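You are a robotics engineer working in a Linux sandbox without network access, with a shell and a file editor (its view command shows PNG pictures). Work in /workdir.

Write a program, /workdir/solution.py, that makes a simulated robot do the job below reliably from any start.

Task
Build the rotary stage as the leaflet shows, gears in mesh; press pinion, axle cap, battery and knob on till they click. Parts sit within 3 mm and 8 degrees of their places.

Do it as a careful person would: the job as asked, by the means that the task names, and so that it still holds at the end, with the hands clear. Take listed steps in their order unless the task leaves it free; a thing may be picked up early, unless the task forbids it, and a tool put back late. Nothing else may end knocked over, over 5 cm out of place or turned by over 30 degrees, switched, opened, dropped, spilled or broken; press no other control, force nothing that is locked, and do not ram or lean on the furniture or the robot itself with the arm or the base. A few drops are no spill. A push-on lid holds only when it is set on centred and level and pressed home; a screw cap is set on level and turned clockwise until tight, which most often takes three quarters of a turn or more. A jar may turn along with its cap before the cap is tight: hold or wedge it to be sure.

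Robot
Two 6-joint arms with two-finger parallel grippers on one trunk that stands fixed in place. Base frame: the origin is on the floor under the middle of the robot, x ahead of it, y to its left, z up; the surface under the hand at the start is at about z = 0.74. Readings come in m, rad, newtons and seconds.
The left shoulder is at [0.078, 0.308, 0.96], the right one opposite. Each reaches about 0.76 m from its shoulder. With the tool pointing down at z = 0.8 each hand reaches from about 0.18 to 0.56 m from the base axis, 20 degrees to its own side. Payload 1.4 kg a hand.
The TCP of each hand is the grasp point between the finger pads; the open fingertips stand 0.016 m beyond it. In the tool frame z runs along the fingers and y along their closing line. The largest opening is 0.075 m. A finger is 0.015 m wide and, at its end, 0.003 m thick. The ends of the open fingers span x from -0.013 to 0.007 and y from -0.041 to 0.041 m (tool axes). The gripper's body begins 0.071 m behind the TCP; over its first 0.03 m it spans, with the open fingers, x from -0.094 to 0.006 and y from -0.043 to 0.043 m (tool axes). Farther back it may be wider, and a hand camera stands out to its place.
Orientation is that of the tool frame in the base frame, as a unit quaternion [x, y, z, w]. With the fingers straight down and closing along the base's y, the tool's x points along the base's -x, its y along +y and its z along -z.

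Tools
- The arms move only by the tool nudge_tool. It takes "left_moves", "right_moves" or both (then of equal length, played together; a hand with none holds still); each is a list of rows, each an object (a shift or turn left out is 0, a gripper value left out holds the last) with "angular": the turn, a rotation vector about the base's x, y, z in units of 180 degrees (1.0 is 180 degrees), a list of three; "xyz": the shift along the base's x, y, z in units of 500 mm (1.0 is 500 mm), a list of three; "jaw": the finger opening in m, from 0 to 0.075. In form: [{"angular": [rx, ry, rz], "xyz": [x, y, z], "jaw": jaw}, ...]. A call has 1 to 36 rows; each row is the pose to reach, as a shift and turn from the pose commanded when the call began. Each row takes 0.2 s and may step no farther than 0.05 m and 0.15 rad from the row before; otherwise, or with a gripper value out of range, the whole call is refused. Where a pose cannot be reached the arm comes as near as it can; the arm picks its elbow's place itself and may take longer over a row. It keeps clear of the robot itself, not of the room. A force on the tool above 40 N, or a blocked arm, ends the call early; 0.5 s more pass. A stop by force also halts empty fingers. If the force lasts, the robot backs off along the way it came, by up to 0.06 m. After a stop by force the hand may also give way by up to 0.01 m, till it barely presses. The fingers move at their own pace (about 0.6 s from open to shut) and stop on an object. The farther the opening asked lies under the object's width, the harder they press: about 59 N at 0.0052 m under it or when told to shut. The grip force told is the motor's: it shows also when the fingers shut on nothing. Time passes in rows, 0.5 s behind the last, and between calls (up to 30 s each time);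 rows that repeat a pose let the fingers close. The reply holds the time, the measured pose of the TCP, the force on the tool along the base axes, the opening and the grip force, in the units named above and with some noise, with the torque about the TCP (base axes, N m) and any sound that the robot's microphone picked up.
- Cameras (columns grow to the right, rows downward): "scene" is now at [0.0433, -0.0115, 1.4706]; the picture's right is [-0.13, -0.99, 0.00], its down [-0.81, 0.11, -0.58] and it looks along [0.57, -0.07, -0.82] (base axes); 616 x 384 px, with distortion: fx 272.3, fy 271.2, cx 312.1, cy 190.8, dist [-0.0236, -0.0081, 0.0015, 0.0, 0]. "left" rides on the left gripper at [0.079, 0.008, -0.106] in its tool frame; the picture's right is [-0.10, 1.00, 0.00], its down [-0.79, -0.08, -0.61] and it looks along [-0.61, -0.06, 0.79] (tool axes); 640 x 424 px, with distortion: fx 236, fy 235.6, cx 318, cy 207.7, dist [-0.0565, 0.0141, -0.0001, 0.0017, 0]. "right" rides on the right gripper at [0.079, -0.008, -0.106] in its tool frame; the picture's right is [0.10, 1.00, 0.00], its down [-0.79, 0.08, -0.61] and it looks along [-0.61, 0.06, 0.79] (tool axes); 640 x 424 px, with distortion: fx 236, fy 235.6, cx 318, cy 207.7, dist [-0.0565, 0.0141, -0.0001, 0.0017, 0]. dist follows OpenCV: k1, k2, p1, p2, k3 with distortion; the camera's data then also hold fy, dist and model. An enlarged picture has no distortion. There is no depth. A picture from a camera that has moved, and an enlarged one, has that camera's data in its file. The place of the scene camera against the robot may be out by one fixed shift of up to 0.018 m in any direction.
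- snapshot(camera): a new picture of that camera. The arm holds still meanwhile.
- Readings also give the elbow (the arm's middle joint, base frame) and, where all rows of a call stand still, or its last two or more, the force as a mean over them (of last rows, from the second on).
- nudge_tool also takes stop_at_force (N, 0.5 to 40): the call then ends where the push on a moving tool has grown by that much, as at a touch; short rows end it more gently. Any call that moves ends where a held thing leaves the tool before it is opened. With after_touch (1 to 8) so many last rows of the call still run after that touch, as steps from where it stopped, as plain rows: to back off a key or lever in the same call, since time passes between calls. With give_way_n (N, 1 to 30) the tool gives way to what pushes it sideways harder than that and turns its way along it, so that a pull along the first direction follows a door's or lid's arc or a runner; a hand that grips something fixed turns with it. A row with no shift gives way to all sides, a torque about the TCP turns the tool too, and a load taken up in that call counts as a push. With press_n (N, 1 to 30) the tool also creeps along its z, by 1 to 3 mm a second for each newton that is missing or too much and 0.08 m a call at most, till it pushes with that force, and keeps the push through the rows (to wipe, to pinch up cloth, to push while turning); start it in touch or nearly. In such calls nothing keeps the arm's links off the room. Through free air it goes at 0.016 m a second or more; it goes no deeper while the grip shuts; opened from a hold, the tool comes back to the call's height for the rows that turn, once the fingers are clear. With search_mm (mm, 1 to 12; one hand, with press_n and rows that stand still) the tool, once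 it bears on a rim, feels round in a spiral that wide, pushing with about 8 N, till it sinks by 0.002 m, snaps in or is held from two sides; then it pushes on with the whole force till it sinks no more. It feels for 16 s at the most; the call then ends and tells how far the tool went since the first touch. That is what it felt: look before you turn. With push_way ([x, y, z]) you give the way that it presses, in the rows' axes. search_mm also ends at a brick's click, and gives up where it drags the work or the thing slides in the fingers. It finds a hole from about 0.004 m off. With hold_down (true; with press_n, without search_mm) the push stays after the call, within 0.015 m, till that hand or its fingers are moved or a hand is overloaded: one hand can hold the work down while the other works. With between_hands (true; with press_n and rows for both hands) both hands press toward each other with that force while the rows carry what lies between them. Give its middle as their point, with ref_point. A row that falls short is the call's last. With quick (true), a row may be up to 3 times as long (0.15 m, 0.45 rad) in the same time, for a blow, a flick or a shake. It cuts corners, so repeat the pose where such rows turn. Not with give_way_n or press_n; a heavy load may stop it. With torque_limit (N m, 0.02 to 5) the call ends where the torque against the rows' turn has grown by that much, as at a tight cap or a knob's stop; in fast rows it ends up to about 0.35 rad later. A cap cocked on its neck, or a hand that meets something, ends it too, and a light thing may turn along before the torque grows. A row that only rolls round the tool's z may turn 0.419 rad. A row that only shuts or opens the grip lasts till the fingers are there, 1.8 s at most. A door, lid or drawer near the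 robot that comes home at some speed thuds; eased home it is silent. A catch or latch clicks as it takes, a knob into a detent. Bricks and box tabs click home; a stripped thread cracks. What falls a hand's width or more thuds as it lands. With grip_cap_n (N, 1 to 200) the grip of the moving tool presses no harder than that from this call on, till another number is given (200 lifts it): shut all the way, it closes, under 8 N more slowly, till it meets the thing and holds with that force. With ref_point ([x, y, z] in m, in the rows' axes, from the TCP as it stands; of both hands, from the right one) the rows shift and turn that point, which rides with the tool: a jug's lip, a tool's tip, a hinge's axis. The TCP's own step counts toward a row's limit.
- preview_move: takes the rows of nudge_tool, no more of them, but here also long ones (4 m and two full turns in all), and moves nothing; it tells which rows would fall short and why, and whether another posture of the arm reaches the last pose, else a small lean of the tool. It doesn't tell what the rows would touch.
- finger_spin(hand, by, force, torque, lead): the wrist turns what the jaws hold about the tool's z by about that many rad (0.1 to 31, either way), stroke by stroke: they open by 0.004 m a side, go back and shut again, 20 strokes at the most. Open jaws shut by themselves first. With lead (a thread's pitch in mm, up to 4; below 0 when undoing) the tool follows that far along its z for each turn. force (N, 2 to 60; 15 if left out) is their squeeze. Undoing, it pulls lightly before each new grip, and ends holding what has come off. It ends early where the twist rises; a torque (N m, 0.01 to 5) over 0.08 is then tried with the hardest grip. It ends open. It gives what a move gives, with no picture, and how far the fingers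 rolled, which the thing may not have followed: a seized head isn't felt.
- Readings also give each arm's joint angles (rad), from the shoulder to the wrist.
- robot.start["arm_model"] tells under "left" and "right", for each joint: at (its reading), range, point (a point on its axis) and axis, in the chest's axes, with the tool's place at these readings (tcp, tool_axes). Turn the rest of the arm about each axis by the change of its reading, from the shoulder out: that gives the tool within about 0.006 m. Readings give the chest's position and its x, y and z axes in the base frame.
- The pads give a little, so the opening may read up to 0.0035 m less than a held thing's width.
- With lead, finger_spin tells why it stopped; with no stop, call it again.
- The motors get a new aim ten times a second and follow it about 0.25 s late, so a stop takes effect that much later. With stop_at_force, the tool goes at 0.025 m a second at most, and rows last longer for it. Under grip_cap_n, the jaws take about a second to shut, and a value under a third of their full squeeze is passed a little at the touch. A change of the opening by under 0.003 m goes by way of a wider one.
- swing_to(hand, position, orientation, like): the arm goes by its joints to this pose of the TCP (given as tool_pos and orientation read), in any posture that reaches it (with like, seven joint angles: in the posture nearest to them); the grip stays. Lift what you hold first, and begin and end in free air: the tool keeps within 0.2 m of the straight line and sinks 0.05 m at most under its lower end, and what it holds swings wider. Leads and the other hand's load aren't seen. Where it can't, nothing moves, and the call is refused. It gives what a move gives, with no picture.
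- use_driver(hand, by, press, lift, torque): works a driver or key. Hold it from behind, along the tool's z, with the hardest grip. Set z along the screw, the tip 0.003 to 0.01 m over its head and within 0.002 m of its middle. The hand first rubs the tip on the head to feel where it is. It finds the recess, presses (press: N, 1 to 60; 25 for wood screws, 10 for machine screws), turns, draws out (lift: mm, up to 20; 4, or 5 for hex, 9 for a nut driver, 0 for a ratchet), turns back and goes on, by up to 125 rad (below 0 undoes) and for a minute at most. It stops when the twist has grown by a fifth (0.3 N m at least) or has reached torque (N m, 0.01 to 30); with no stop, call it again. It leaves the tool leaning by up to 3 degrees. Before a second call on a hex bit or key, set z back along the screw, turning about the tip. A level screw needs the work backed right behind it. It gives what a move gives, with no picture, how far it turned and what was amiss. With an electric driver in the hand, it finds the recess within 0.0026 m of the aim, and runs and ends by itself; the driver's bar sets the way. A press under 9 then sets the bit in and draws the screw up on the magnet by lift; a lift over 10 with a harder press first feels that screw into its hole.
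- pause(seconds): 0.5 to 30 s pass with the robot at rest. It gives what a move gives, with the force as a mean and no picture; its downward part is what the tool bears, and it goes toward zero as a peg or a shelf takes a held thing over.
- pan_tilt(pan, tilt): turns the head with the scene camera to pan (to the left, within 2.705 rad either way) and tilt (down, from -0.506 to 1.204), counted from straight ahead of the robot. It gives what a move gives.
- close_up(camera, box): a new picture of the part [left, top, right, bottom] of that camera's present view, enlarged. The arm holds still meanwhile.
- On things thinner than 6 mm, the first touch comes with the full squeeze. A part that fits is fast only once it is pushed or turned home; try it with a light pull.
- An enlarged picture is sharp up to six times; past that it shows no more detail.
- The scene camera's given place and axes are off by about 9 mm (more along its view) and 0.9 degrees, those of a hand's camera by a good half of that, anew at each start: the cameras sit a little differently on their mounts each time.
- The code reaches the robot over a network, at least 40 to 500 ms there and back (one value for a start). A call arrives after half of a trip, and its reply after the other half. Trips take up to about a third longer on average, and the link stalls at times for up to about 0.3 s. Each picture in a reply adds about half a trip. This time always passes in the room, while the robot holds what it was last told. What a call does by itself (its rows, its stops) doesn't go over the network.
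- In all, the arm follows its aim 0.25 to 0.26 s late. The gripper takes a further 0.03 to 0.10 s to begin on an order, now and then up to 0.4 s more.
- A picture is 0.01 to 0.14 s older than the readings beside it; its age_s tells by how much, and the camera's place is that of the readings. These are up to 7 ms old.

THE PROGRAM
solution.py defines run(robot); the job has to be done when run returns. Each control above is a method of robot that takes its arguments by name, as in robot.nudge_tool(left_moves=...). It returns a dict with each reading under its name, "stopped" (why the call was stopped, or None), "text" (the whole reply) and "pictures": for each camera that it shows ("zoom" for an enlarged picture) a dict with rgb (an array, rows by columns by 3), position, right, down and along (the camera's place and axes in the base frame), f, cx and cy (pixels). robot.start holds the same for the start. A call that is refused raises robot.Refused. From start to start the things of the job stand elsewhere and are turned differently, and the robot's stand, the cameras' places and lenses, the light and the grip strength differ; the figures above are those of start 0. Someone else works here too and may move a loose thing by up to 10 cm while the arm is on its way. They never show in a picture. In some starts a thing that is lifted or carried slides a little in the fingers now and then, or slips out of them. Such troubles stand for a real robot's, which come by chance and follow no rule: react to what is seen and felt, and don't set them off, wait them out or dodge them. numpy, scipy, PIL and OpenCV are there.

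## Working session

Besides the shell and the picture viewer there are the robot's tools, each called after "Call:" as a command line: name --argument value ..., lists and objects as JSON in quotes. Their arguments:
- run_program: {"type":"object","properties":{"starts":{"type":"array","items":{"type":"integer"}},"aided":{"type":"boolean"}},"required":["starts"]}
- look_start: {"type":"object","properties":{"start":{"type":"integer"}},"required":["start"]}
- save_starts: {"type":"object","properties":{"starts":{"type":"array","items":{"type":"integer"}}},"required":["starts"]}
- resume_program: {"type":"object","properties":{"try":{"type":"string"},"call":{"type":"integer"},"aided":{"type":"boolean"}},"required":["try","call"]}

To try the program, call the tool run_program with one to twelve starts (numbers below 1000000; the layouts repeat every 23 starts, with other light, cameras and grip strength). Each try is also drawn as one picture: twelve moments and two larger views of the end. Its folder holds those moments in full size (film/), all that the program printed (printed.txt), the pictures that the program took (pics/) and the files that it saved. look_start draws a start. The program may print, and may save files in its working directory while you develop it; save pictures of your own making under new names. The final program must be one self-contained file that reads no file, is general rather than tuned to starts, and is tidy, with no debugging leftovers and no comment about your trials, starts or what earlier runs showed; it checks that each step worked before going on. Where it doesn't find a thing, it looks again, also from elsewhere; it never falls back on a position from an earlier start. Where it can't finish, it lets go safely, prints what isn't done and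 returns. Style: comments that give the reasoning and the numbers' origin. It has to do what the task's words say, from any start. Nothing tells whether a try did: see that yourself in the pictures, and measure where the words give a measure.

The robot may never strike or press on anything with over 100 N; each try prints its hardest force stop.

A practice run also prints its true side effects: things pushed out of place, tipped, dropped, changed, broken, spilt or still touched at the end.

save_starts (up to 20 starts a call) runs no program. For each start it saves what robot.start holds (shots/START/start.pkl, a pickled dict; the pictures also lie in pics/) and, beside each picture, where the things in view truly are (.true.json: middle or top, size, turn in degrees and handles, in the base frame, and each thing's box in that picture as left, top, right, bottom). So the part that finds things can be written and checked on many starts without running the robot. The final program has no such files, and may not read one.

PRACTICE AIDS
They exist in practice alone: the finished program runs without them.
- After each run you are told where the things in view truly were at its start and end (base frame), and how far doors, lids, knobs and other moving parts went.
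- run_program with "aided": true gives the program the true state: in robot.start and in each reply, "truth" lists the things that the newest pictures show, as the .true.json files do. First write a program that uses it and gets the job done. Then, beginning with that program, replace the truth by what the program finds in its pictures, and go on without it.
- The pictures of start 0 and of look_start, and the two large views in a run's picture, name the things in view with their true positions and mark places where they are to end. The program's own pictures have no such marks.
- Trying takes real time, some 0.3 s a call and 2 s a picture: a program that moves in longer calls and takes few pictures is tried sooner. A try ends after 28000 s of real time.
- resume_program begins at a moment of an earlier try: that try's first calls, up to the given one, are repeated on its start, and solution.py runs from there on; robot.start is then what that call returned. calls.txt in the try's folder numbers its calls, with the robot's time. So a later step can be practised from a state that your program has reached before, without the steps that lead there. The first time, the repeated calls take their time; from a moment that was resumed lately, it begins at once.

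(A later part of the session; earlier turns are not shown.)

```bash
cd /workdir; cat src/d_arm.py
```

```text
# ---------------------------------------------------------------- the arms

# From the robot's arm model: each joint's offset from the one before with the arm straight up, its
# axis and its range. Angles count from that upright posture.
UPPER_ARM, FOREARM, WRIST, WRIST_TO_TCP = 264.0, 252.24, 74.0, np.array([44, 0, 166.3])
OFFSETS = [(0, 0, 0), (20, 0, 0), (0, 0, UPPER_ARM), (0, 0, FOREARM), (0, 0, WRIST), (0, 0, 0)]
AXES = np.array([(0, 0, 1), (0, 1, 0), (0, 1, 0), (0, 1, 0), (-1, 0, 0), (0, 0, -1)], float)
LOWEST, HIGHEST = np.array([-120, -88, 0, -74, -88, -118]), np.array([120, 118, 161, 101.8, 88, 118])
LEAST_BEND = 16  # of the elbow; that is 5 mm short of full stretch, near which the arm swings about
SHOULDERS = {"left": (60, 300, 960), "right": (60, -300, 960)}
BENCH = 740.0  # the table's height in the robot's frame, as the robot is told it
DECK = [Solid(oblong(346, 1000), 800, 858)]  # what the arms stand on, and the gap that they keep to it
DOWN = np.diag([-1.0, 1.0, -1.0])
TIP, SHUT_TIP = np.array([0, 0, 15.8]), FINGER[0].mean(0) * (1, 0, 1)


def tool_turn(yaw, tilt, roll=0.0):
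    """Fingers down and facing yaw, then swung forward by tilt, then rolled about their own line."""
    return spin((0, 0, yaw)) @ spin((0, -tilt, 0)) @ DOWN @ spin((0, 0, roll))


def joint_frames(angles):
    """The frames of the six joints and of the tool, from the shoulder."""
    frames = [np.eye(4)]
    for offset, axis, angle in zip(OFFSETS, AXES, angles):
        frames.append(frames[-1] @ pose(offset, spin(axis * angle)))
    return frames[1:] + [frames[-1] @ pose(WRIST_TO_TCP)]


def joint_angles(tools):
    """The inverse of joint_frames for any number of tool poses. Out of reach, the elbow comes out as 0."""
    turn = tools[..., :3, :3] @ DOWN
    wrist = tools[..., :3, 3] - tools[..., :3, :3] @ WRIST_TO_TCP
    swing = np.arctan2(wrist[..., 1], wrist[..., 0])
    cos, sin = np.cos(swing)[..., None], np.sin(swing)[..., None]
    ahead, aside = cos * turn[..., 0, :] + sin * turn[..., 1, :], cos * turn[..., 1, :] - sin * turn[..., 0, :]
    pitch = np.arctan2(ahead[..., 2], turn[..., 2, 2])
    out = np.hypot(wrist[..., 0], wrist[..., 1]) - OFFSETS[1][0] + WRIST * np.sin(pitch)
    up = wrist[..., 2] + WRIST * np.cos(pitch)
    elbow = np.arccos(np.clip((out ** 2 + up ** 2 - UPPER_ARM ** 2 - FOREARM ** 2) / (2 * UPPER_ARM * FOREARM), -1, 1))
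    lift = np.arctan2(out, up) - np.arctan2(FOREARM * np.sin(elbow), UPPER_ARM + FOREARM * np.cos(elbow))
    return np.degrees(np.stack([swing, lift, elbow, pitch + np.pi - lift - elbow,
                                -np.arcsin(np.clip(aside[..., 2], -1, 1)), np.arctan2(aside[..., 0], aside[..., 1])], -1))


def gravity_levers(angles):
    """How far out the hand hangs from the shoulder, elbow and wrist, in units of 100 mm."""
    frames = joint_frames(angles)
    weight = carry(frames[-1], (-40, 0, -120))
    return np.array([0, *[(weight - frame[:3, 3]) @ toward(angles[0]) for frame in frames[1:4]], 0, 0]) / 100


class Trouble(Exception):
    """A step did not go as it should; the caller decides how to go on."""


class Link:
    """The robot, with its newest readings and what its microphone has picked up."""

    def __init__(self, robot):
        self.robot, self.reply, self.clicked = robot, robot.start, False

    def call(self, name, **arguments):
        try:
            reply = getattr(self.robot, name)(**arguments)
        except self.robot.Refused as refusal:
            raise Trouble(f"the robot refused {name}: {refusal}") from None
        # A catch snaps as it takes and pops as it lets go; what is heard last holds.
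        for sound in re.findall("snap|click|pop", str(reply.get("heard"))):
            self.clicked = sound != "pop"
        return reply

    def act(self, name, **arguments):
        """A call that gives new readings. Tells why it was stopped, if it was."""
        self.reply = self.call(name, **arguments)
        return self.reply["stopped"]

    def enlarge(self, camera, centre, half_width):
        """A picture of the camera's view around a pixel; the box is kept within the view."""
        size = np.array(self.robot.start["pictures"][camera]["rgb"].shape[1::-1])
        half = np.clip(half_width, size[0] / 12, size[0] / 2) * size / size[0]
        centre = np.clip(centre, half, size - half)
        box = [int(value) for value in (*(centre - half), *(centre + half))]
        return View(self.call("close_up", camera=camera, box=box)["pictures"]["zoom"])

    def picture(self, camera, frame, points, margin):
        """A picture that holds the points and margin (mm) around them, from a camera at frame."""
        lens, local = self.robot.start["pictures"][camera], carry(inverse(frame), points)
        depths = np.maximum(local[:, 2:], 30)
        pixels, border = lens["f"] * local[:, :2] / depths + (lens["cx"], lens["cy"]), lens["f"] * margin / depths
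        low, high = (pixels - border).min(0), (pixels + border).max(0)
        return self.enlarge(camera, (low + high) / 2, np.max((high - low) * (0.5, 0.78)))


class Hand:
    """One arm, steered by where its tool truly is in the base's frame rather than by its readings.

    The difference is learnt from pictures of the base with a Kalman filter. Its state holds where the
    shoulder stands, each joint's offset and sag, the turn of the camera on its mount, and a local rest
    (backlash and all else) that fades as the hand moves on.
    """

    STAND, OFFSET, SAG, MOUNT, LOCAL = slice(0, 3), slice(3, 9), slice(9, 15), slice(15, 18), slice(18, 24)
    SPREADS = np.array([12, 12, 8] + [2, 3, 3, 3, 3, 3.5] + [0.4] * 6 + [0.5] * 3 + [0.2] * 3 + [1.3] * 3)

    def __init__(self, link, side):
        self.link, self.side, self.shoulder = link, side, pose(UP * (TABLE - BENCH)) @ pose(SHOULDERS[side])
        self.given_mount = inverse(self.reading) @ camera_pose(link.robot.start["pictures"][side])
        self.mount, self.state, self.spread = self.given_mount, np.zeros(24), np.diag(self.SPREADS ** 2)
        self.part, self.held, self.width = None, None, 0  # what the fingers hold, its pose in them, its width
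        self.placed = False  # till the base is found, the robot's own axes stand in for its frame

    def stand(self, robot_frame):
        """Takes the robot's pose in the base's frame, which is only roughly known, and learns anew."""
        self.shoulder, self.placed = robot_frame @ pose(SHOULDERS[self.side]), True
        self.state, self.spread = np.zeros(24), np.diag(self.SPREADS ** 2)

    def told(self, name):
        return np.array(self.link.reply[f"{self.side}_{name}"])

    @property
    def reading(self):
        return pose(1000 * self.told("tool_pos"), Rotation.from_quat(self.told("orientation")).as_matrix())

    @property
    def opening(self):
        return 1000 * float(self.told("grip_width"))

    @property
    def push(self):
        """How hard the tool presses down (N). Upright forces show little of the joints' friction."""
        return float(self.told("ft_force")[2])

    @property
    def dangle(self):
        """How far the load hangs lower than it lay. Only the platter does, when held by its 8 mm rim."""
        return 85 * bool(self.part and self.width < 10)

    @property
    def tool(self):
        return self.true_pose(self.reading, self.state)

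    def true_pose(self, reading, state):
        angles = joint_angles(pose(np.negative(SHOULDERS[self.side])) @ reading)
        angles = angles + state[self.OFFSET] + state[self.SAG] * gravity_levers(angles)
        tool = pose(state[self.STAND]) @ self.shoulder @ joint_frames(angles)[-1]
        local = state[self.LOCAL]
        return pose(local[3:]) @ turned(tool, local[:3], tool[:3, 3])

    def eye(self, state=None):
        """The camera's pose in the tool's frame."""
        return turned(self.mount, (self.state if state is None else state)[self.MOUNT], TIP)

    def angles_for(self, tools):
        """Near enough the joint readings at which the tool takes these poses."""
        angles = joint_angles(inverse(pose(self.state[self.STAND]) @ self.shoulder) @ tools)
        usual_levers = np.array([0, 4.8, 2.6, 0.3, 0, 0])
        return angles - (self.state[self.OFFSET] + self.state[self.SAG] * usual_levers) * (angles[..., 2:3] > 0)

    def reading_for(self, tool):
        reading = pose(SHOULDERS[self.side]) @ joint_frames(self.angles_for(tool))[-1]
        for _ in range(3):
            reading = reading @ inverse(self.true_pose(reading, self.state)) @ tool
        return reading

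    # Moves. They count from the pose that is read rather than from the one last commanded: the
    # friction offset between the two then cancels as long as the joints keep their direction.

    def send(self, readings, jaw=None, **options):
        """Plays one row for each pose, in calls of 20 rows so that no turn nears half a circle."""
        start = before = self.reading
        for first in range(0, len(readings), 20):
            batch = readings[first:first + 20]
            rows = [{"xyz": ((row[:3, 3] - start[:3, 3]) / 500).tolist(),
                     "angular": (spin_of(row[:3, :3] @ start[:3, :3].T) / 180).tolist(),
                     **({} if jaw is None else {"jaw": float(np.clip(jaw, 0, 75)) / 1000})} for row in batch]
            stopped, start = self.link.act("nudge_tool", **{f"{self.side}_moves": rows}, **options), batch[-1]
            if stopped:
                break
        # The local error keeps for about 100 mm; any move may cross the backlash.
        gone = np.linalg.norm(self.reading[:3, 3] - before[:3, 3]) + 3 * np.linalg.norm(spin_of(inverse(before) @ self.reading))
        kept = np.r_[np.ones(18), np.full(6, math.exp(-gone / 100))]
        self.state, self.spread = kept * self.state, np.outer(kept, kept) * self.spread
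        self.spread += np.diag(self.SPREADS ** 2 * np.r_[np.zeros(18), np.maximum(1 - kept[18:] ** 2, 0.3)])
        return stopped

    def rows_through(self, readings, stride):
        """Cuts straight lines through the poses into rows of 8 degrees and, for TCP and wrist, stride (mm) at most.

        The last row is held while the arm catches up and stops swinging: 0.2 s, and 0.8 s at full speed.
        """
        rows, last, points = [], self.reading, [np.zeros(3), -WRIST_TO_TCP - WRIST * UP]
        for goal in readings:
            shift, turn = goal[:3, 3] - last[:3, 3], spin_of(goal[:3, :3] @ last[:3, :3].T)
            far = np.linalg.norm(carry(goal, points) - carry(last, points), axis=1).max()
            count = math.ceil(max(far / stride, np.linalg.norm(turn) / 8, 1e-6))
            rows += [pose(last[:3, 3] + shift * k / count, spin(turn * k / count) @ last[:3, :3])
                     for k in range(1, count + 1)]
            last = goal
        return rows + rows[-1:] * (1 + stride // 15)

    def move(self, *tools, stride=20, jaw=None, **options):
        """Goes straight through the poses. Tells why it was stopped, if it was."""
        if self.angles_for(tools[-1])[2] < LEAST_BEND - 4:
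            raise Trouble(f"the {self.side} arm doesn't reach that far")
        return self.send(self.rows_through([self.reading_for(tool) for tool in tools], stride), jaw, **options)

    def shift(self, by, **options):
        return self.move(self.within_reach(pose(by) @ self.tool), **options)

    def set_jaw(self, opening):
        self.send([self.reading] * 2, opening)

    def touch_down(self):
        """Sinks in short steps, by 35 mm at the most, till the tool bears on something."""
        for _ in range(14):
            if self.push > 4 or self.shift(-2.5 * UP):
                break

    def ease(self):
        """Takes the push off, so that the arm doesn't spring when it lets go."""
        for _ in range(5):
            if self.push < 4:
                break
            self.shift(UP * self.push * 0.6)

    def travel(self, goal, height, jaw=None):
        """Rises to height (of the TCP), swings over the goal and comes down on it.

        The swing blends joint angles and corrects the place to an arc about the shoulder, so it
        neither leaves the arm's reach nor takes the wrist round through its stop. It comes no
        nearer to the leaflet than its ends do.
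        """
        start = self.tool
        ends = [self.within_reach(pose(UP * max(0, height - end[2, 3])) @ end) for end in (start, goal)]
        angles = [self.angles_for(end) for end in ends]
        heights = [self.reading_for(end)[2, 3] for end in ends]
        over = []
        for share in np.linspace(0, 1, 2 + int(np.abs(angles[1] - angles[0]).max() / 7))[1:-1]:
            reading = pose(SHOULDERS[self.side]) @ joint_frames(angles[0] + share * (angles[1] - angles[0]))[-1]
            reading[2, 3] = max(reading[2, 3], min(heights))
            beyond = self.true_pose(reading, self.state)[1, 3] - max(start[1, 3], goal[1, 3], 140)
            over.append(pose(-self.shoulder[1, :3] * max(0, beyond) * self.placed) @ reading)
        path = [self.reading_for(ends[0]), *over, self.reading_for(ends[1]), self.reading_for(goal)]
        if self.send(self.rows_through(path, 30 if self.part else 45), jaw):
            raise Trouble(f"the {self.side} arm was stopped on its way: {self.link.reply['stopped']}")

    def within_reach(self, tool, bend=LEAST_BEND):
        """The pose, drawn in toward the shoulder as far as it takes to keep the elbow bent."""
        inward = unit((self.shoulder[:3, 3] - tool[:3, 3]) * (1, 1, 0))
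        for _ in range(150):
            if self.angles_for(tool)[2] > bend:
                break
            tool = pose(2 * inward) @ tool
        return tool

    # Pictures

    def look(self, points, margin):
        """A picture of the points. Its camera pose is the true one, and it notes the reading."""
        view = self.link.picture(self.side, self.tool @ self.eye(), np.atleast_2d(points), margin)
        view.reading = view.camera @ inverse(self.given_mount)
        view.camera, view.blind = self.true_pose(view.reading, self.state) @ self.eye(), self.in_the_way()
        return view

    def in_the_way(self, margin=1.5, load=True):
        """The fingers and their load, as things that hide others from the hand's camera."""
        frame = inverse(self.eye())
        things = [(fingers(self.opening, margin=margin), frame)]
        return things + ([(self.part.kind.solids, frame @ self.held)] if self.part and load else [])

    def find_fingers(self):
        """Finds where the camera truly sits. The gap between the open fingers gives its distance."""
        view, prior, solids = self.look(carry(self.tool, TIP), 62), inverse(self.given_mount), fingers(self.opening, DARK)
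        trials = [pose(prior[:3, 3] * more) @ prior for more in np.arange(-0.1, 0.11, 0.025)]
        fit = max((Fit([view], solids, prior, doubt(6, 0.1), carry(prior, TIP), (3, 2, 1, 0.7, 0.5), begin=begin, step=0.5)
                   for begin, _ in sweep(view, solids, trials, 12, step=1.0, keep=2)), key=lambda fit: fit.share)
        if fit.share < 0.45:
            raise Trouble(f"the {self.side} camera doesn't show its fingers clearly")
        self.mount = inverse(fit.frame)

    def check_grip(self):
        """The opening reads up to 3.5 mm under a held part's width; empty fingers shut further."""
        if not self.width - 5 < self.opening < self.width + 3:
            raise Trouble(f"the {self.part.kind.name} is not in the fingers as it should be")

    def see_load(self):
        """Measures how the part sits in the fingers. If it isn't as gripped, it may have slid down or swung.

        What lies behind it can hide or mimic its edges, so in doubt a picture from higher up is taken too.
        """
        kind, tool, pads, views = self.part.kind, inverse(self.eye()), 8 * UP, []

        def fit_from(held, views, slide, swing):
            # The pads leave it free only in their own plane; teeth also roll between them.
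            axes = views[-1].camera[:3, :3].T @ spin(UP * heading(self.tool[:3, 1]))
            weights = doubt((0.6, slide, slide), (swing, 0.4, 2 if 0 < kind.period < 180 else 0.4), axes)
            return Fit(views, kind.solids, tool @ held, weights, carry(tool, pads), (3, 2, 1.2, 0.8), others, step=0.7)

        for rise in (0, 25):
            if rise:
                self.shift(rise * UP)
            self.check_grip()
            views.append(self.look(carry(self.tool @ self.held, kind.middle) - 6 * UP, kind.size + 16))
            others = self.in_the_way(1.0, load=False)
            fit = fit_from(self.held, views[-1:], 2, 1.5)
            if fit.share > 0.7:
                break
        else:
            trials = [tool @ turned(pose(-self.tool[2, :3] * drop) @ self.held, (0, angle, 0), pads)
                      for drop in range(0, 25, 4) for angle in range(-24, 25, 8)]
            slid = [fit_from(self.eye() @ begin, views, 4, 5)
                    for view in views for begin, _ in sweep(view, kind.solids, trials, 5, others, 1.0, keep=3)]
            fit = fit_from(self.held, views, 2, 1.5)
            fit = max([fit, *(other for other in slid if other.share > fit.share + 0.15)], key=lambda fit: fit.share)
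        held = self.eye() @ fit.frame
        note("  load", f"{fit.share:.2f}", "slid", held[:3, 3] - self.held[:3, 3], "turn", spin_of(held[:3, :3] @ self.held[:3, :3].T), "views", len(views))  #DBG
        if fit.share < 0.5:
            raise Trouble(f"the {self.side} camera doesn't show the {kind.name} in the fingers")
        self.held = held

    def find_base(self, view, things, pivot, learn=True):
        """Sets a view's camera right by what the things leave in sight of the base. Tells whether it could.

        An arm that presses on something bends by 0.25 mm a newton, and nothing is learnt from that.
        """
        def seen(state):
            return inverse(self.true_pose(view.reading, state) @ self.eye(state))

        def apart(frame, other):
            return np.r_[spin_of(frame[:3, :3] @ other[:3, :3].T), carry(frame, pivot) - carry(other, pivot)]

        def slopes(state):
            return np.array([apart(seen(state + 0.01 * step), seen(state)) for step in np.eye(24)]).T / 0.01

        prior, slope = seen(self.state), slopes(self.state)
        expected = slope @ self.spread @ slope.T + (0 if learn else np.diag([0.5] * 3 + [3] * 3) ** 2)
        others = view.blind + [(solids, prior @ frame) for solids, frame in things]

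        def fit_from(begin, reaches):
            return Fit([view], BASE, prior, np.linalg.inv(expected), carry(prior, pivot), reaches, others, begin)

        fit = fit_from(prior, (5, 3, 1.5, 0.8))
        if fit.share < 0.75:
            # Most errors only shift the picture. For the rest, poses all over the range expected are tried.
            draws = np.random.default_rng(0).multivariate_normal(np.zeros(6), 1.5 * expected, 40)
            trials = [prior, *(pose(draw[3:]) @ turned(prior, draw[:3], carry(prior, pivot)) for draw in draws)]
            fits = [fit_from(begin, (10, 6, 4, 3, 1.5, 0.8)) for begin, _ in sweep(view, BASE, trials, 35, others, keep=5)]
            fit = max([fit, *(other for other in fits if other.share > max(0.6, fit.share))], key=lambda fit: fit.share)
        note("  base", f"{fit.share:.2f}", fit.found, apart(fit.frame, prior)) if fit.share < 0.75 else 0  #DBG
        if fit.share < 0.5 or fit.found < 80:
            return False
        if learn:
            state = self.state
            for _ in range(3):
                slope = slopes(state)
                expected = slope @ self.spread @ slope.T
                gain = self.spread @ slope.T @ np.linalg.inv(expected)
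                state = self.state + gain @ (apart(fit.frame, seen(state)) + slope @ (state - self.state))
            self.state, self.spread = state, self.spread - gain @ (expected - fit.spread) @ gain.T
        view.camera = inverse(fit.frame)
        return True
```

```bash
cd /workdir; cat src/f_scene.py
```

```text
# ---------------------------------------------------------------- finding things on the table

HUES = {"red": (-20, 12), "orange": (12, 30), "yellow": (30, 70), "green": (90, 170), "blue": (205, 250)}


def silhouette(view, solids, frame):
    mask = np.zeros(view.size[::-1], np.uint8)
    for solid in solids:
        pixels = view.pixels(carry(inverse(view.camera) @ frame, solid.corners))
        cv2.fillConvexPoly(mask, cv2.convexHull(np.round(16 * np.clip(pixels, -4e3, 4e3)).astype(np.int32)), 1, shift=4)
    return mask


class Paints:
    """Which pixels of a view have which of the kit's colours. The grey table serves as white."""

    def __init__(self, view):
        self.view = view
        table = np.stack([*np.meshgrid(*np.linspace(NEAR, FAR, 60).T), np.full((60, 60), TABLE)], -1)
        pixels = view.pixels(carry(inverse(view.camera), table[np.abs(table[..., :2]).max(-1) > 110]))
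        pixels = pixels[view.holds(pixels, 0)]
        grey = np.median(view.colours(pixels[None])[0] if len(pixels) else view.rgb[0], 0)
        hue, depth, light = cv2.split(cv2.cvtColor(view.rgb / np.maximum(grey, 1), cv2.COLOR_RGB2HSV))
        self.masks = {name: (np.abs(wrap(hue - (low + high) / 2)) < (high - low) / 2) * np.clip(depth / 0.15 - 1.5, 0, 1)
                      for name, (low, high) in HUES.items()}
        # Black plastic is under 0.7 as light as the table, shadows mostly over it. Print is up to 6 mm high.
        self.scale = view.f / np.linalg.norm(self.on_plane(view.size / 2, 0) - view.camera[:3, 3])
        dark = ((depth < 0.4) * np.clip((0.72 - light) / 0.16, 0, 1)).astype(np.float32)
        self.masks[DARK] = cv2.morphologyEx(dark, cv2.MORPH_CLOSE, np.ones((2 * round(3 * self.scale) + 1,) * 2))

    def matches(self, kind, postures, things):
        """Yields (score, pose) wherever one of the postures fills its silhouette and no more with the
        kind's paint. The silhouettes of the things already known count neither for nor against.
        """
        view, free = self.view, np.ones(self.view.size[::-1], np.float32)
        for solids, frame in things:
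            free[cv2.dilate(silhouette(view, solids, frame), np.ones((3, 3))) > 0] = 0
        mask = (self.masks[kind.paint] * free).astype(np.float32)
        corners = np.vstack([solid.corners for solid in kind.painted])
        middle, size = corners.mean(0), self.scale * np.sqrt(np.prod(np.sort(np.ptp(corners, axis=0))[1:]))
        blobs = cv2.GaussianBlur(mask, (0, 0), size / 4) - cv2.GaussianBlur(mask, (0, 0), size / 2)
        peaks = np.argwhere((blobs > 0.06) & (blobs == cv2.dilate(blobs, np.ones((int(size / 4) * 2 + 1,) * 2))))
        for pixel, posture in itertools.product(peaks[:, ::-1], postures):
            inner = carry(posture, middle)
            frame = pose(self.on_plane(pixel, inner[2]) - inner) @ posture
            if not (np.all(frame[:2, 3] > NEAR) and np.all(frame[:2, 3] < FAR)):
                continue
            inside = silhouette(view, kind.painted, frame)
            ring = cv2.dilate(inside, np.ones((2 * int(3 * self.scale) + 3,) * 2))
            x, y, width, height = cv2.boundingRect(ring)
            reach = int(max(width, height) / 3)
            box = np.s_[y:y + height + 2 * reach, x:x + width + 2 * reach]
            if min(x, y) == 0 or np.any((x + width, y + height) >= view.size):
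                continue

            def share(shape):
                shape = shape[y:y + height, x:x + width].astype(np.float32)
                painted, counted = (cv2.matchTemplate(np.pad(image, reach)[box], shape, cv2.TM_CCORR) for image in (mask, free))
                return painted / (0.75 * counted + 0.25 * shape.sum())

            _, score, _, best = cv2.minMaxLoc(share(inside) - share(ring - inside))
            yield score, pose(self.on_plane(pixel + best - reach, inner[2]) - inner) @ posture

    def on_plane(self, pixel, height):
        return self.view.at_height(carry(self.view.camera, self.view.rays(pixel)), height)


def around(view, things, place):
    """What may hide a place from a view, in the camera's frame."""
    return view.blind + [(solids, inverse(view.camera) @ frame) for solids, frame in [(BASE, np.eye(4)), *things]
                         if np.linalg.norm(frame[:2, 3] - place[:2]) < 200]


def marked(view, kind, frame, others):
    """1 if a part's label or bore shows where it should, -1 if that face is blank, 0 if it is out of sight."""
    if kind.mark is None:
        return 0
    local = inverse(view.camera) @ frame
    points = carry(local, kind.mark)
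    if abs(unit(local[:3, 3]) @ local[:3, 2]) < 0.25 or hidden(points, [(kind.solids, local), *others]).mean() > 0.3:
        return 0
    # Beyond an even slope of its shading, a blank face varies by under 10 % and a marked one by over 25 %.
    light, plane = view.colours(view.pixels(points)[None], 0.7)[0].max(-1), np.c_[kind.mark[:, :2], np.ones(len(points))]
    rest = light - plane @ np.linalg.lstsq(plane, light, rcond=None)[0]
    DEV['mark'] = np.ptp(np.percentile(rest, (5, 95))) / np.percentile(light, 95)  #DBG
    return 1 if np.ptp(np.percentile(rest, (5, 95))) > 0.2 * np.percentile(light, 95) else -1


def fit_part(view, kind, frames, others, reach, mark=0.0, free=False):
    """The best fit of a part within reach (mm) of any of the poses, as (score, pose).

    The score is the share of its outline that is found, give or take mark for its label or bore. The part
    slides and turns on what it lies on; if free, it may also lean on something or lie on top of it.
    """
    back, results = inverse(view.camera), [(0.0, frames[0])]
    height, tilt = (10, 12) if free else (view.height_doubt, 0.4)
    yaw = 15 if len(frames) > 1 else 1.5  # a single pose is one whose turn is known
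    weights = doubt((30, 30, height), (tilt, tilt, yaw if kind.period or 5 < lean(frames[0]) < 175 else 0.1), back[:3, :3])
    # Sliding a large part near the camera changes its size in the picture, by 4 mm at most between trials.
    away = frames[0][:3, 3] - view.camera[:3, 3]
    count = int(kind.size * reach / np.linalg.norm(away) / 4)
    trials = [back @ pose(unit(away * (1, 1, 0)) * reach * k / (count + 1)) @ frame for frame in frames for k in range(-count, count + 1)]
    reaches = [wide for wide in (8, 5) if wide < min(reach, kind.size / 8)] + [3, 2, 1.2, 0.7]
    for slid, trial in sweep(view, kind.solids, trials, reach, others, 1.5, keep=4):
        was = carry(view.camera @ trial, kind.middle)
        middle = view.likeliest(carry(view.camera @ slid, kind.middle), was, np.r_[[reach / (count + 1)] * 2, view.height_doubt])
        prior = back @ pose(middle - was) @ view.camera @ trial
        fit = Fit([view], kind.solids, prior, weights, carry(back, middle), reaches, others, step=1.0)
        if fit.found > 20:
            frame = view.camera @ fit.frame
            results.append((fit.share + (mark and fit.share > 0.65 and mark * marked(view, kind, frame, others)), frame))
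    return max(results, key=by_score)


def turns_of(kind, frame, span):
    """The pose in all turns about the upright that look different, within a span of degrees."""
    span = min(span, kind.period if abs(frame[2, 2]) > 0.9 else 360)
    return [turned(frame, UP * yaw, carry(frame, kind.middle))
            for yaw in (np.arange(-span / 2, span / 2, min(9, span / 6)) if span else [0])]


def levels(kind, place):
    """The heights of what a part may be lying on."""
    ground = 0.0 if np.abs(place[:2]).max() < 100 else TABLE
    return [TABLE + BLOCK, TABLE + BLOCK + HUB, ground + HUB] if kind.name == "platter" else [ground]


def gaps(points, things):
    """How far each point is from the base or the nearest of the things."""
    return np.min([solid.distance(carry(inverse(frame), points))
                   for solids, frame in [(BASE, np.eye(4)), *things] for solid in solids], 0)


def fit_fallen(view, kind, frame, things, reach):
    """Like fit_part, for a part near a pose that may have come to rest in any way at all.

    One picture tells little of depth, so the likelier cases get a lead: a part that fell onto its seat over
    one that lies flat, and that over one that leans. In a tie, the pose given holds. A part can't lie
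    within another thing, nor lean where there is nothing to lean on.
    """
    middle, skin = carry(frame, kind.middle), kind.corners[::1 + len(kind.corners) // 60]
    others, core = around(view, things, middle), np.linspace(skin, kind.middle, 9)[2:7].reshape(-1, 3)

    def moved(posture):
        inner = carry(posture, kind.middle)
        return pose(view.at_height(middle, inner[2]) - inner) @ posture

    def lying(frames, lead=0.0):
        score, found = fit_part(view, kind, frames, others, reach, mark=0.2)
        return score + lead - 0.3 * (np.mean(gaps(carry(found, core), things) == 0) > 0.01), found

    def leaning(frame, pivot):
        tilts = [(0, 0), *itertools.product((12, 24), range(0, 360, 45))]
        frames = [turned(frame, tilt * toward(way), carry(frame, pivot)) for tilt, way in tilts]
        score, found = fit_part(view, kind, frames, others, 5, mark=0.2, free=True)
        return score - 0.1, found

    results = [lying(turns_of(kind, frame, 36), 0.03)]
    for rest, level in itertools.product(kind.rests, levels(kind, middle)):
        results.append(lying([moved(upright(0, 0, level, yaw) @ rest) for yaw in kind.yaws(rest, 12)]))
    results += [leaning(found, kind.middle) for _, found in sorted(results, key=lambda result: -result[0])[:2]
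                if gaps(carry(found, skin), things).min() < 5]
    for name, seat in STEPS:
        if name == kind.name and np.linalg.norm((moved(seat) - seat)[:3, 3]) < reach + 8:
            score, found = fit_part(view, kind, turns_of(kind, seat, 36), others, 4, mark=0.2)
            results += [(score + 0.1 * (score > 0.7 and np.linalg.norm((found - seat)[:2, 3]) < 3), found), leaning(seat, -5 * UP)]
    note("   postures", [(round(float(score), 2), round(lean(found))) for score, found in results])  #DBG
    return max(results, key=by_score)


def settled(kind, frame):
    """A pose that is within 4 degrees of a posture of rest is laid exactly in it."""
    turn = min((levelling(frame[:3, :3] @ rest[2, :3]) for rest in kind.rests), key=np.linalg.norm)
    return turned(frame, turn, carry(frame, kind.middle)) if np.linalg.norm(turn) < 4 else frame


def spot(kind, paints, things, look=None):
    """The pose of a part of this kind that is not among the things, or None.

    Its paint shows where to look; of those places, the one at which its edges fit best is taken. The
    part is taken to stand as it was laid out, unless there is a means to look at each place closely.
    """
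    postures = [upright(0, 0, levels(kind, FAR)[0], yaw) @ rest for rest in kind.rests[:None if look else 1]
                for yaw in (kind.yaws(rest, 30 if look else 15) if kind.name == "battery" or 45 < lean(rest) < 135 else [0])]
    matches = sorted(((fill, frame, paint.view) for paint in paints for fill, frame in paint.matches(kind, postures, things)),
                     key=lambda match: -match[0])
    tried, best = [], (1.0 if look else 1.15, None)
    for fill, frame, view in matches:
        middle, reach = carry(frame, kind.middle), 4 + kind.size / 4
        if fill < (0.25 if look else 0.35) or fill + 0.9 < best[0] or len(tried) > 5:
            break
        if all(np.linalg.norm(middle - other) > max(12, kind.size / 2) for other in tried):
            tried.append(middle)
            if look:
                view = look(middle, kind.size + 2 * reach)
                score, frame = fit_fallen(view, kind, frame, things, reach)
            else:
                trials = turns_of(kind, frame, 36 if kind.name == "battery" else 180)
                score, frame = fit_part(view, kind, trials, around(view, things, middle), reach)
            if score > 0.6 and fill + score > best[0]:
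                best = fill + score, settled(kind, frame)
    return best[1]


class Head:
    """The scene camera. Its pose is taken from the base, so what it finds comes out in the base's frame."""

    def __init__(self, link):
        self.link, self.camera, self.robot_frame = link, None, None

    def look(self, points, margin):
        view = self.link.picture("scene", self.camera, np.atleast_2d(points), margin)
        view.camera, view.height_doubt = self.camera, 0.7
        return view

    def bright_squares(self, view):
        """Guesses at the base's pose in the robot's frame: 200 mm squares that are lighter on all sides."""
        grid, guesses = np.arange(-130, 131) * 5.0, []
        for yaw in range(0, 90, 5):
            plane = upright(500, 0, BENCH - TABLE, yaw)
            points = carry(plane, np.stack([*np.meshgrid(grid, grid), np.zeros((len(grid),) * 2)], -1))
            pixels = view.pixels(carry(inverse(view.camera), points))
            light = np.log(view.colours(pixels).min(-1) + 10) * view.holds(pixels, 0)
            # Strips 160 x 15 mm, centred 10 mm within and 15 mm beyond each side.
            sides = [np.roll(strip, 18 * way, axis) - np.roll(strip, 23 * way, axis) for way in (1, -1)
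                     for axis, strip in enumerate((cv2.blur(light, (33, 3)), cv2.blur(light, (3, 33))))]
            score = np.min(sides, 0) * (np.hypot(points[..., 0] - 500, points[..., 1]) < 480)
            best = np.unravel_index(score.argmax(), score.shape)
            guesses.append((score[best], upright(*points[best], yaw)))
        guesses.sort(key=lambda guess: -guess[0])
        return [frame for k, (_, frame) in enumerate(guesses)
                if all(np.linalg.norm(frame[:3, 3] - other[:3, 3]) > 60 for _, other in guesses[:k])][:2]

    def find_base(self, things):
        """Finds the base, turning the head if need be, and from it the poses of camera and robot."""
        if self.camera is not None:
            prior = inverse(self.camera)
            fit = Fit([self.look(np.zeros(3), 135)], BASE, prior, doubt(1, 0.2), prior[:3, 3], (2, 1.5),
                      [(solids, prior @ frame) for solids, frame in things])
            if fit.share > 0.7 and np.linalg.norm(fit.frame[:3, 3] - prior[:3, 3]) < 1.5:
                return
        pan, tilt = self.link.reply["head pan, tilt"]
        for look in ((pan, tilt), (0.0, 1.0), (0.5, 0.9), (-0.5, 0.9)):
            if look != (pan, tilt):
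                self.link.act("pan_tilt", pan=look[0], tilt=look[1])
            whole = self.link.enlarge("scene", np.zeros(2), math.inf)
            for guess in self.bright_squares(whole):
                view = self.link.picture("scene", whole.camera, guess[None, :3, 3], 135)
                fits = []
                for quarter in range(0, 360, 90):
                    prior = inverse(view.camera) @ guess @ upright(0, 0, 0, quarter)
                    others = [(solids, prior @ frame) for solids, frame in things]
                    begin, _ = sweep(view, BASE, [prior @ upright(0, 0, 0, yaw) for yaw in (-4, -2, 0, 2, 4)], 15, others)[0]
                    weights = doubt(20, (1.5, 1.5, 5), prior[:3, :3])
                    fits.append(Fit([view], BASE, prior, weights, prior[:3, 3], (6, 4, 2, 1.5), others, begin))
                fit = max(fits, key=lambda fit: fit.share)
                note("base", [round(float(fit.share), 2) for fit in fits])  #DBG
                if fit.share > 0.65:
                    base = view.camera @ fit.frame
                    self.camera = inverse(fit.frame)
                    self.robot_frame = inverse(upright(*base[:3, 3], heading(base[:3, 0])))
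                    return
        raise Trouble("the base is nowhere to be seen")

    def tiles(self):
        """Four pictures that together show this job's stretch of the table."""
        size = (FAR - NEAR) / 2
        return [self.look([(*xy, TABLE) for xy in oblong(*size, at)], 45) for at in oblong(*size, (NEAR + FAR) / 2)]
```

```bash
cd /workdir; sed -n 1,250p src/g_task.py
```

```text
# ---------------------------------------------------------------- the job

SQUEEZE = 8.0  # asking for this much under a part's width gives the full grip
TRIES = 10  # for each part; setting a fallen battery upright alone takes three

# Large parts are sought first, so that small ones of the same colour aren't seen in them.
SEARCH_ORDER = ("platter", "gear", "battery", "idler", "pinion", "post", "post", "post", "knob", "bush", "cap", "motor")
MATES = {"idler": "pinion", "gear": "idler"}


def above(part, grip, gap):
    """The tool's pose straight over a grip, with the fingertips that far above the part."""
    tool = part.frame @ grip
    return raised(tool, part.top + gap - carry(tool, TIP)[2])


class Job:
    def __init__(self, robot):
        self.link = Link(robot)
        self.head, self.hands = Head(self.link), [Hand(self.link, side) for side in SHOULDERS]
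        self.parts, self.taught, self.parked, self.robot_frame = [], set(), set(), None
        self.block = None  # on which the platter was laid out
        self.failed = []  # (hand, tool pose) wherever the present step went wrong
        self.unsure = set()  # the kinds of which a part may no longer stand as it was laid out

    def things(self, but=None):
        return [(part.kind.solids, part.frame) for part in self.parts if part is not but]

    def loose(self, name):
        return [part for part in self.parts if part.kind.name == name and not part.seated]

    # Getting about

    def cruise(self, hand, goal):
        """A height of the TCP at which camera and load pass 20 mm over everything, at either end.

        A load is given 9 mm more, for it may slide in the fingers. Unseen parts are taken to be lower
        than the base's highest pin.
        """
        points = gripper_points(40)
        if hand.part:
            points = np.vstack([points, carry(hand.held, hand.part.kind.corners)])
        lowest = min((points @ tool[2, :3]).min() for tool in (hand.tool, goal)) - 9 * bool(hand.part) - hand.dangle
        return max(*(solid.z1 for solid in BASE), *(part.top for part in self.parts if part is not hand.part)) + 20 - lowest

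    def travel(self, hand, goal, jaw=None):
        for other in self.hands:
            if other is not hand:
                self.park(other)
        self.parked.discard(hand)
        hand.travel(goal, self.cruise(hand, goal), jaw)

    def park(self, hand):
        """Swings a hand out to its own side, high up, out of the other's way and the head's view."""
        if hand not in self.parked:
            outward = 55 if hand.side == "left" else -55
            goal = hand.shoulder @ pose(290 * toward(outward) + 40 * UP, tool_turn(outward, 10))
            hand.travel(goal, self.cruise(hand, goal))
            self.parked.add(hand)

    def teach(self, hand):
        """Shows a hand the base from four postures, from which it learns how its joints are off."""
        bearing, sightings = heading(-hand.shoulder[:3, 3]), 0
        for yaw, tilt, height, before in ((0, 15, 170, 60), (45, 30, 130, 40), (-10, 45, 130, 120), (-45, 0, 130, 10)):
            goal = pose(UP * height - before * toward(bearing + yaw), tool_turn(bearing + yaw, tilt))
            self.travel(hand, hand.within_reach(goal, 35), jaw=75)
            if not yaw:
                hand.find_fingers()
            sightings += hand.find_base(hand.look([(*xy, 0) for xy in oblong(200, 200)], 25), self.things(), np.zeros(3))
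        note(hand.side, "taught", sightings, hand.state[:18], "mount", hand.mount[:3, 3] - hand.given_mount[:3, 3])  #DBG
        if sightings < 2:
            raise Trouble(f"the {hand.side} camera doesn't find the base")
        self.taught.add(hand)

    # Finding

    def survey(self):
        """Finds the base and every loose part anew, since someone may have moved them."""
        for hand in self.hands:
            self.park(hand)
        self.head.find_base(self.things())
        if self.robot_frame is None or np.linalg.norm((self.head.robot_frame - self.robot_frame)[:2, 3]) > 10:
            self.robot_frame, self.taught = self.head.robot_frame, set()
            for hand in self.hands:
                hand.stand(self.robot_frame)
        self.parts = [part for part in self.parts if part.seated]
        self.search(self.head.tiles(), self.head.look)
        for hand in self.hands:
            if hand not in self.taught:
                self.teach(hand)

    def search(self, views, look):
        """Seeks in the views all parts that are not yet known; look gives a closer picture."""
        paints, wanted = [Paints(view) for view in views], list(SEARCH_ORDER)
        for part in self.parts:
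            wanted.remove(part.kind.name)
        for name in wanted:
            frame = None if name in self.unsure else spot(KINDS[name], paints, self.things())
            if frame is None:
                self.unsure.add(name)
                frame = spot(KINDS[name], paints, self.things(), look)
            if frame is not None:
                self.parts.append(Part(KINDS[name], frame))
            else:  #DBG
                note("  not found:", name)  #DBG
        survey_note(self)  #DBG

    def scout(self, name):
        """Looks over the table with the hands' cameras for a part that the head doesn't see."""
        for hand, aside in itertools.product(self.hands, (0, 35, -35)):
            if self.loose(name):
                return
            bearing = heading(-hand.shoulder[:3, 3]) + aside
            place = (hand.shoulder[:3, 3] + 330 * toward(bearing)) * (1, 1, 0) + 170 * UP
            self.travel(hand, pose(place, tool_turn(bearing, -15)), jaw=75)
            self.search([hand.look(carry(hand.tool, TIP), 500)], hand.look)
        if not self.loose(name):
            raise Trouble(f"the {name} is nowhere to be seen")

    def locate(self, hand, part, reach, fallen=False):
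        """Finds a part anew with the hand's camera, within reach (mm) of where it was thought to be."""
        kind = part.kind
        view = hand.look(part.middle, kind.size + reach + 4)
        if fallen:
            score, found = fit_fallen(view, kind, part.frame, self.things(part), reach)
        else:
            trials, others = turns_of(kind, part.frame, 36 * (reach > 10)), around(view, self.things(part), part.middle)
            score, found = fit_part(view, kind, trials, others, reach)
            if score < 0.85 and kind.paint == DARK:
                score, found = max((score + 0.05, found), fit_part(view, kind.in_shade(), trials, others, reach), key=by_score)
        note("  locate", kind.name, f"{score:.2f}", "moved", carry(found, kind.middle) - part.middle, "yaw", round(heading(found[:3, 0]), 1), "lean", round(lean(found)))  #DBG
        if score < 0.55:
            raise Trouble(f"the {hand.side} camera doesn't show the {kind.name} where it was")
        part.frame = settled(kind, found)

    # Picking

    def plan(self, part, seat):
        things = [(BASE, np.eye(4)), (DECK, self.robot_frame), *self.things(part)]
        if part.kind.name == "platter":
            if self.block is None or part.frame[2, 3] > TABLE + BLOCK - 4:
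                self.block = [Solid(circle(64, part.middle[:2]), TABLE, TABLE + BLOCK)]  # it is 90 mm square
            things.append((self.block, np.eye(4)))
        DEV.setdefault('plans', []).append((DEV['n'], part.kind.name, seat, [(h.shoulder, h.state.copy()) for h in self.hands], [(p.kind.name, p.frame, p is part) for p in self.parts], self.robot_frame, [(h.side, t) for h, t in self.failed]))  #DBG
        return Planner(self.hands, part, things, self.failed).first_move(seat)

    def hover(self, part, move, fallen=False):
        """Brings the hand over a part for a move, and finds the part from there."""
        if move.cost >= IMPOSSIBLE:
            raise Trouble(f"no hand can get at the {part.kind.name}")
        hand = move.hand
        note(part.kind.name, hand.side, f"tilt {180 - lean(part.frame @ move.grip):.0f} width {move.width} cost {move.cost:.1f} goal", *((move.goal[:3, 3], "lean", round(lean(move.goal))) if move.width else (move.goal[-1], len(move.goal))), "angles", hand.angles_for(part.frame @ move.grip))  #DBG
        self.travel(hand, hand.within_reach(above(part, move.grip, 30)), move.width and move.width + PICK_ROOM + 10)
        self.locate(hand, part, 25, fallen)

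    def approach(self, part, seat, move):
        """Hovers over a part. The move is planned anew if it may have fallen, or proves too far out for it."""
        if part.kind.name in self.unsure:
            middle = part.middle
            self.hover(part, move, fallen=True)
            # The hand tells best how it lies; where it lies among the other things, the head tells better.
            afloat = carry(part.frame, part.kind.corners)[:, 2].min() - levels(part.kind, middle)[-1]
            part.frame = pose([*(middle - part.middle)[:2], -afloat * (afloat < 10)]) @ part.frame
            move = self.plan(part, seat)
        self.hover(part, move)
        if move.hand.angles_for(part.frame @ move.grip)[2] < LEAST_BEND + 5:
            move = self.plan(part, seat)
            self.hover(part, move)
        return move

    def close_in(self, hand, part, grip, jaw, height_slack=2.0):
        """Steers the fingers to a grip by the hand's pictures of the part.

        They may be off most along their closing line, since the pads centre the part. Joints with
        friction don't follow very small corrections, so more is let pass each time.
        """
        hand.move(*(hand.within_reach(above(part, grip, gap)) for gap in (18, 6)), jaw=jaw)
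        self.locate(hand, part, 7)
        for slack in (1, 1.2, 1.6):
            goal = part.frame @ grip
            if hand.move(pose((goal - hand.tool)[:3, 3] * (1, 1, 0)) @ hand.tool, goal, stride=8) or hand.push > 12:
                raise Trouble(f"the fingers met something on their way to the {part.kind.name}")
            self.locate(hand, part, 7)
            miss = (part.frame @ grip - hand.tool)[:3, 3] @ spin(UP * heading(goal[:3, 1]))
            note("  miss", miss, "push", hand.push)  #DBG
            if np.all(np.abs(miss) < slack * np.array([3.2, 2.4, height_slack])):
                return
        raise Trouble(f"the {hand.side} arm falls short of the {part.kind.name}")

    def pick(self, part, move):
        hand = move.hand
        self.close_in(hand, part, move.grip, move.width + PICK_ROOM)
        hand.set_jaw(move.width - SQUEEZE)
        # The pads push the part to their middle and square it with themselves.
        held, meant, middle = inverse(hand.tool) @ part.frame, move.grip[:3, :3].T, part.kind.middle
        turn = spin(spin_of(held[:3, :3] @ meant.T) * (0, 1, 0)) @ meant
        hand.part, hand.held, hand.width = part, pose(carry(held, middle) * (1, 0, 1) - turn @ middle, turn), move.width
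        note("  gripped", round(hand.opening, 1), hand.told("finger_force"))  #DBG
        hand.check_grip()
        hand.shift(25 * UP, stride=10)
        hand.check_grip()

    def pick_by_rim(self, part, move):
        """Slides the fingers over the platter's rim. As it is lifted, it swings into line with the pads."""
        hand = move.hand
        self.close_in(hand, part, move.grip @ pose(-22 * UP), move.width + PICK_ROOM, height_slack=2.5)
        hand.move(part.frame @ move.grip, stride=8)
        note("  at rim", hand.told("ft_force"), (hand.tool - part.frame @ move.grip)[:3, 3])  #DBG
        hand.set_jaw(0)
        note("  gripped", round(hand.opening, 1), hand.told("ft_force"))  #DBG
        hand.part, hand.held, hand.width = part, inverse(move.grip), part.kind.height
        hand.shift(hand.dangle * UP, stride=8)
        note("  lifted", round(hand.opening, 1), hand.told("ft_force"))  #DBG
        hand.check_grip()

    def drag(self, part, move):
        """Draws a part nearer with the shut fingertips."""
        hand = move.hand
        self.close_in(hand, part, raised(move.grip, 10), 0, height_slack=5)
        start = hand.tool
        hand.touch_down()
        note("  touched", hand.told("ft_force"), (hand.tool - part.frame @ move.grip)[:3, 3])  #DBG
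        start[2, 3] = hand.tool[2, 3]
        # Friction makes the arm fall 10 mm behind. A leaning finger that slides down an edge makes up for that.
        path = [*move.goal[:-1], move.goal[-1] + (0 if part.kind.behind else 10) * unit(move.goal[-1])]
        hand.move(hand.tool, *(pose(shift) @ start for shift in path), stride=4, press_n=4, push_way=[0, 0, -1])
        note("  dragged", hand.told("ft_force"), (hand.tool - start)[:3, 3] - move.goal[-1])  #DBG
        hand.shift(UP * (30 + 3 * hand.push), stride=10)

    # Fitting

    def sight(self, hand, seat, learn):
        """The held part's pose in the base's frame, and whether a picture bears it out."""
        hand.check_grip()
        if hand.part.kind.name == "platter":
            return self.sight_from_head(hand)
        view = hand.look([seat[:3, 3], seat[:3, 3] * (1, 1, 0)], 85)
        seen = hand.find_base(view, self.things(hand.part), seat[:3, 3], learn)
        return view.camera @ inverse(hand.eye()) @ hand.held, seen

    def sight_from_head(self, hand):
        """The platter hides the base from the hand that holds it, so the head looks in its place."""
        tool, solids = hand.tool, hand.part.kind.solids
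        view = self.head.look((tool @ hand.held)[:3, 3], 110)
        back = inverse(view.camera)
        prior, others = back @ tool @ hand.held, [(ARM_END, back @ tool)]
        weights = doubt((6, 6, 1.5), (0.3, 0.3, 1), back[:3, :3])
        for begin, _ in sweep(view, solids, [prior], 10, others, 1.5):
```

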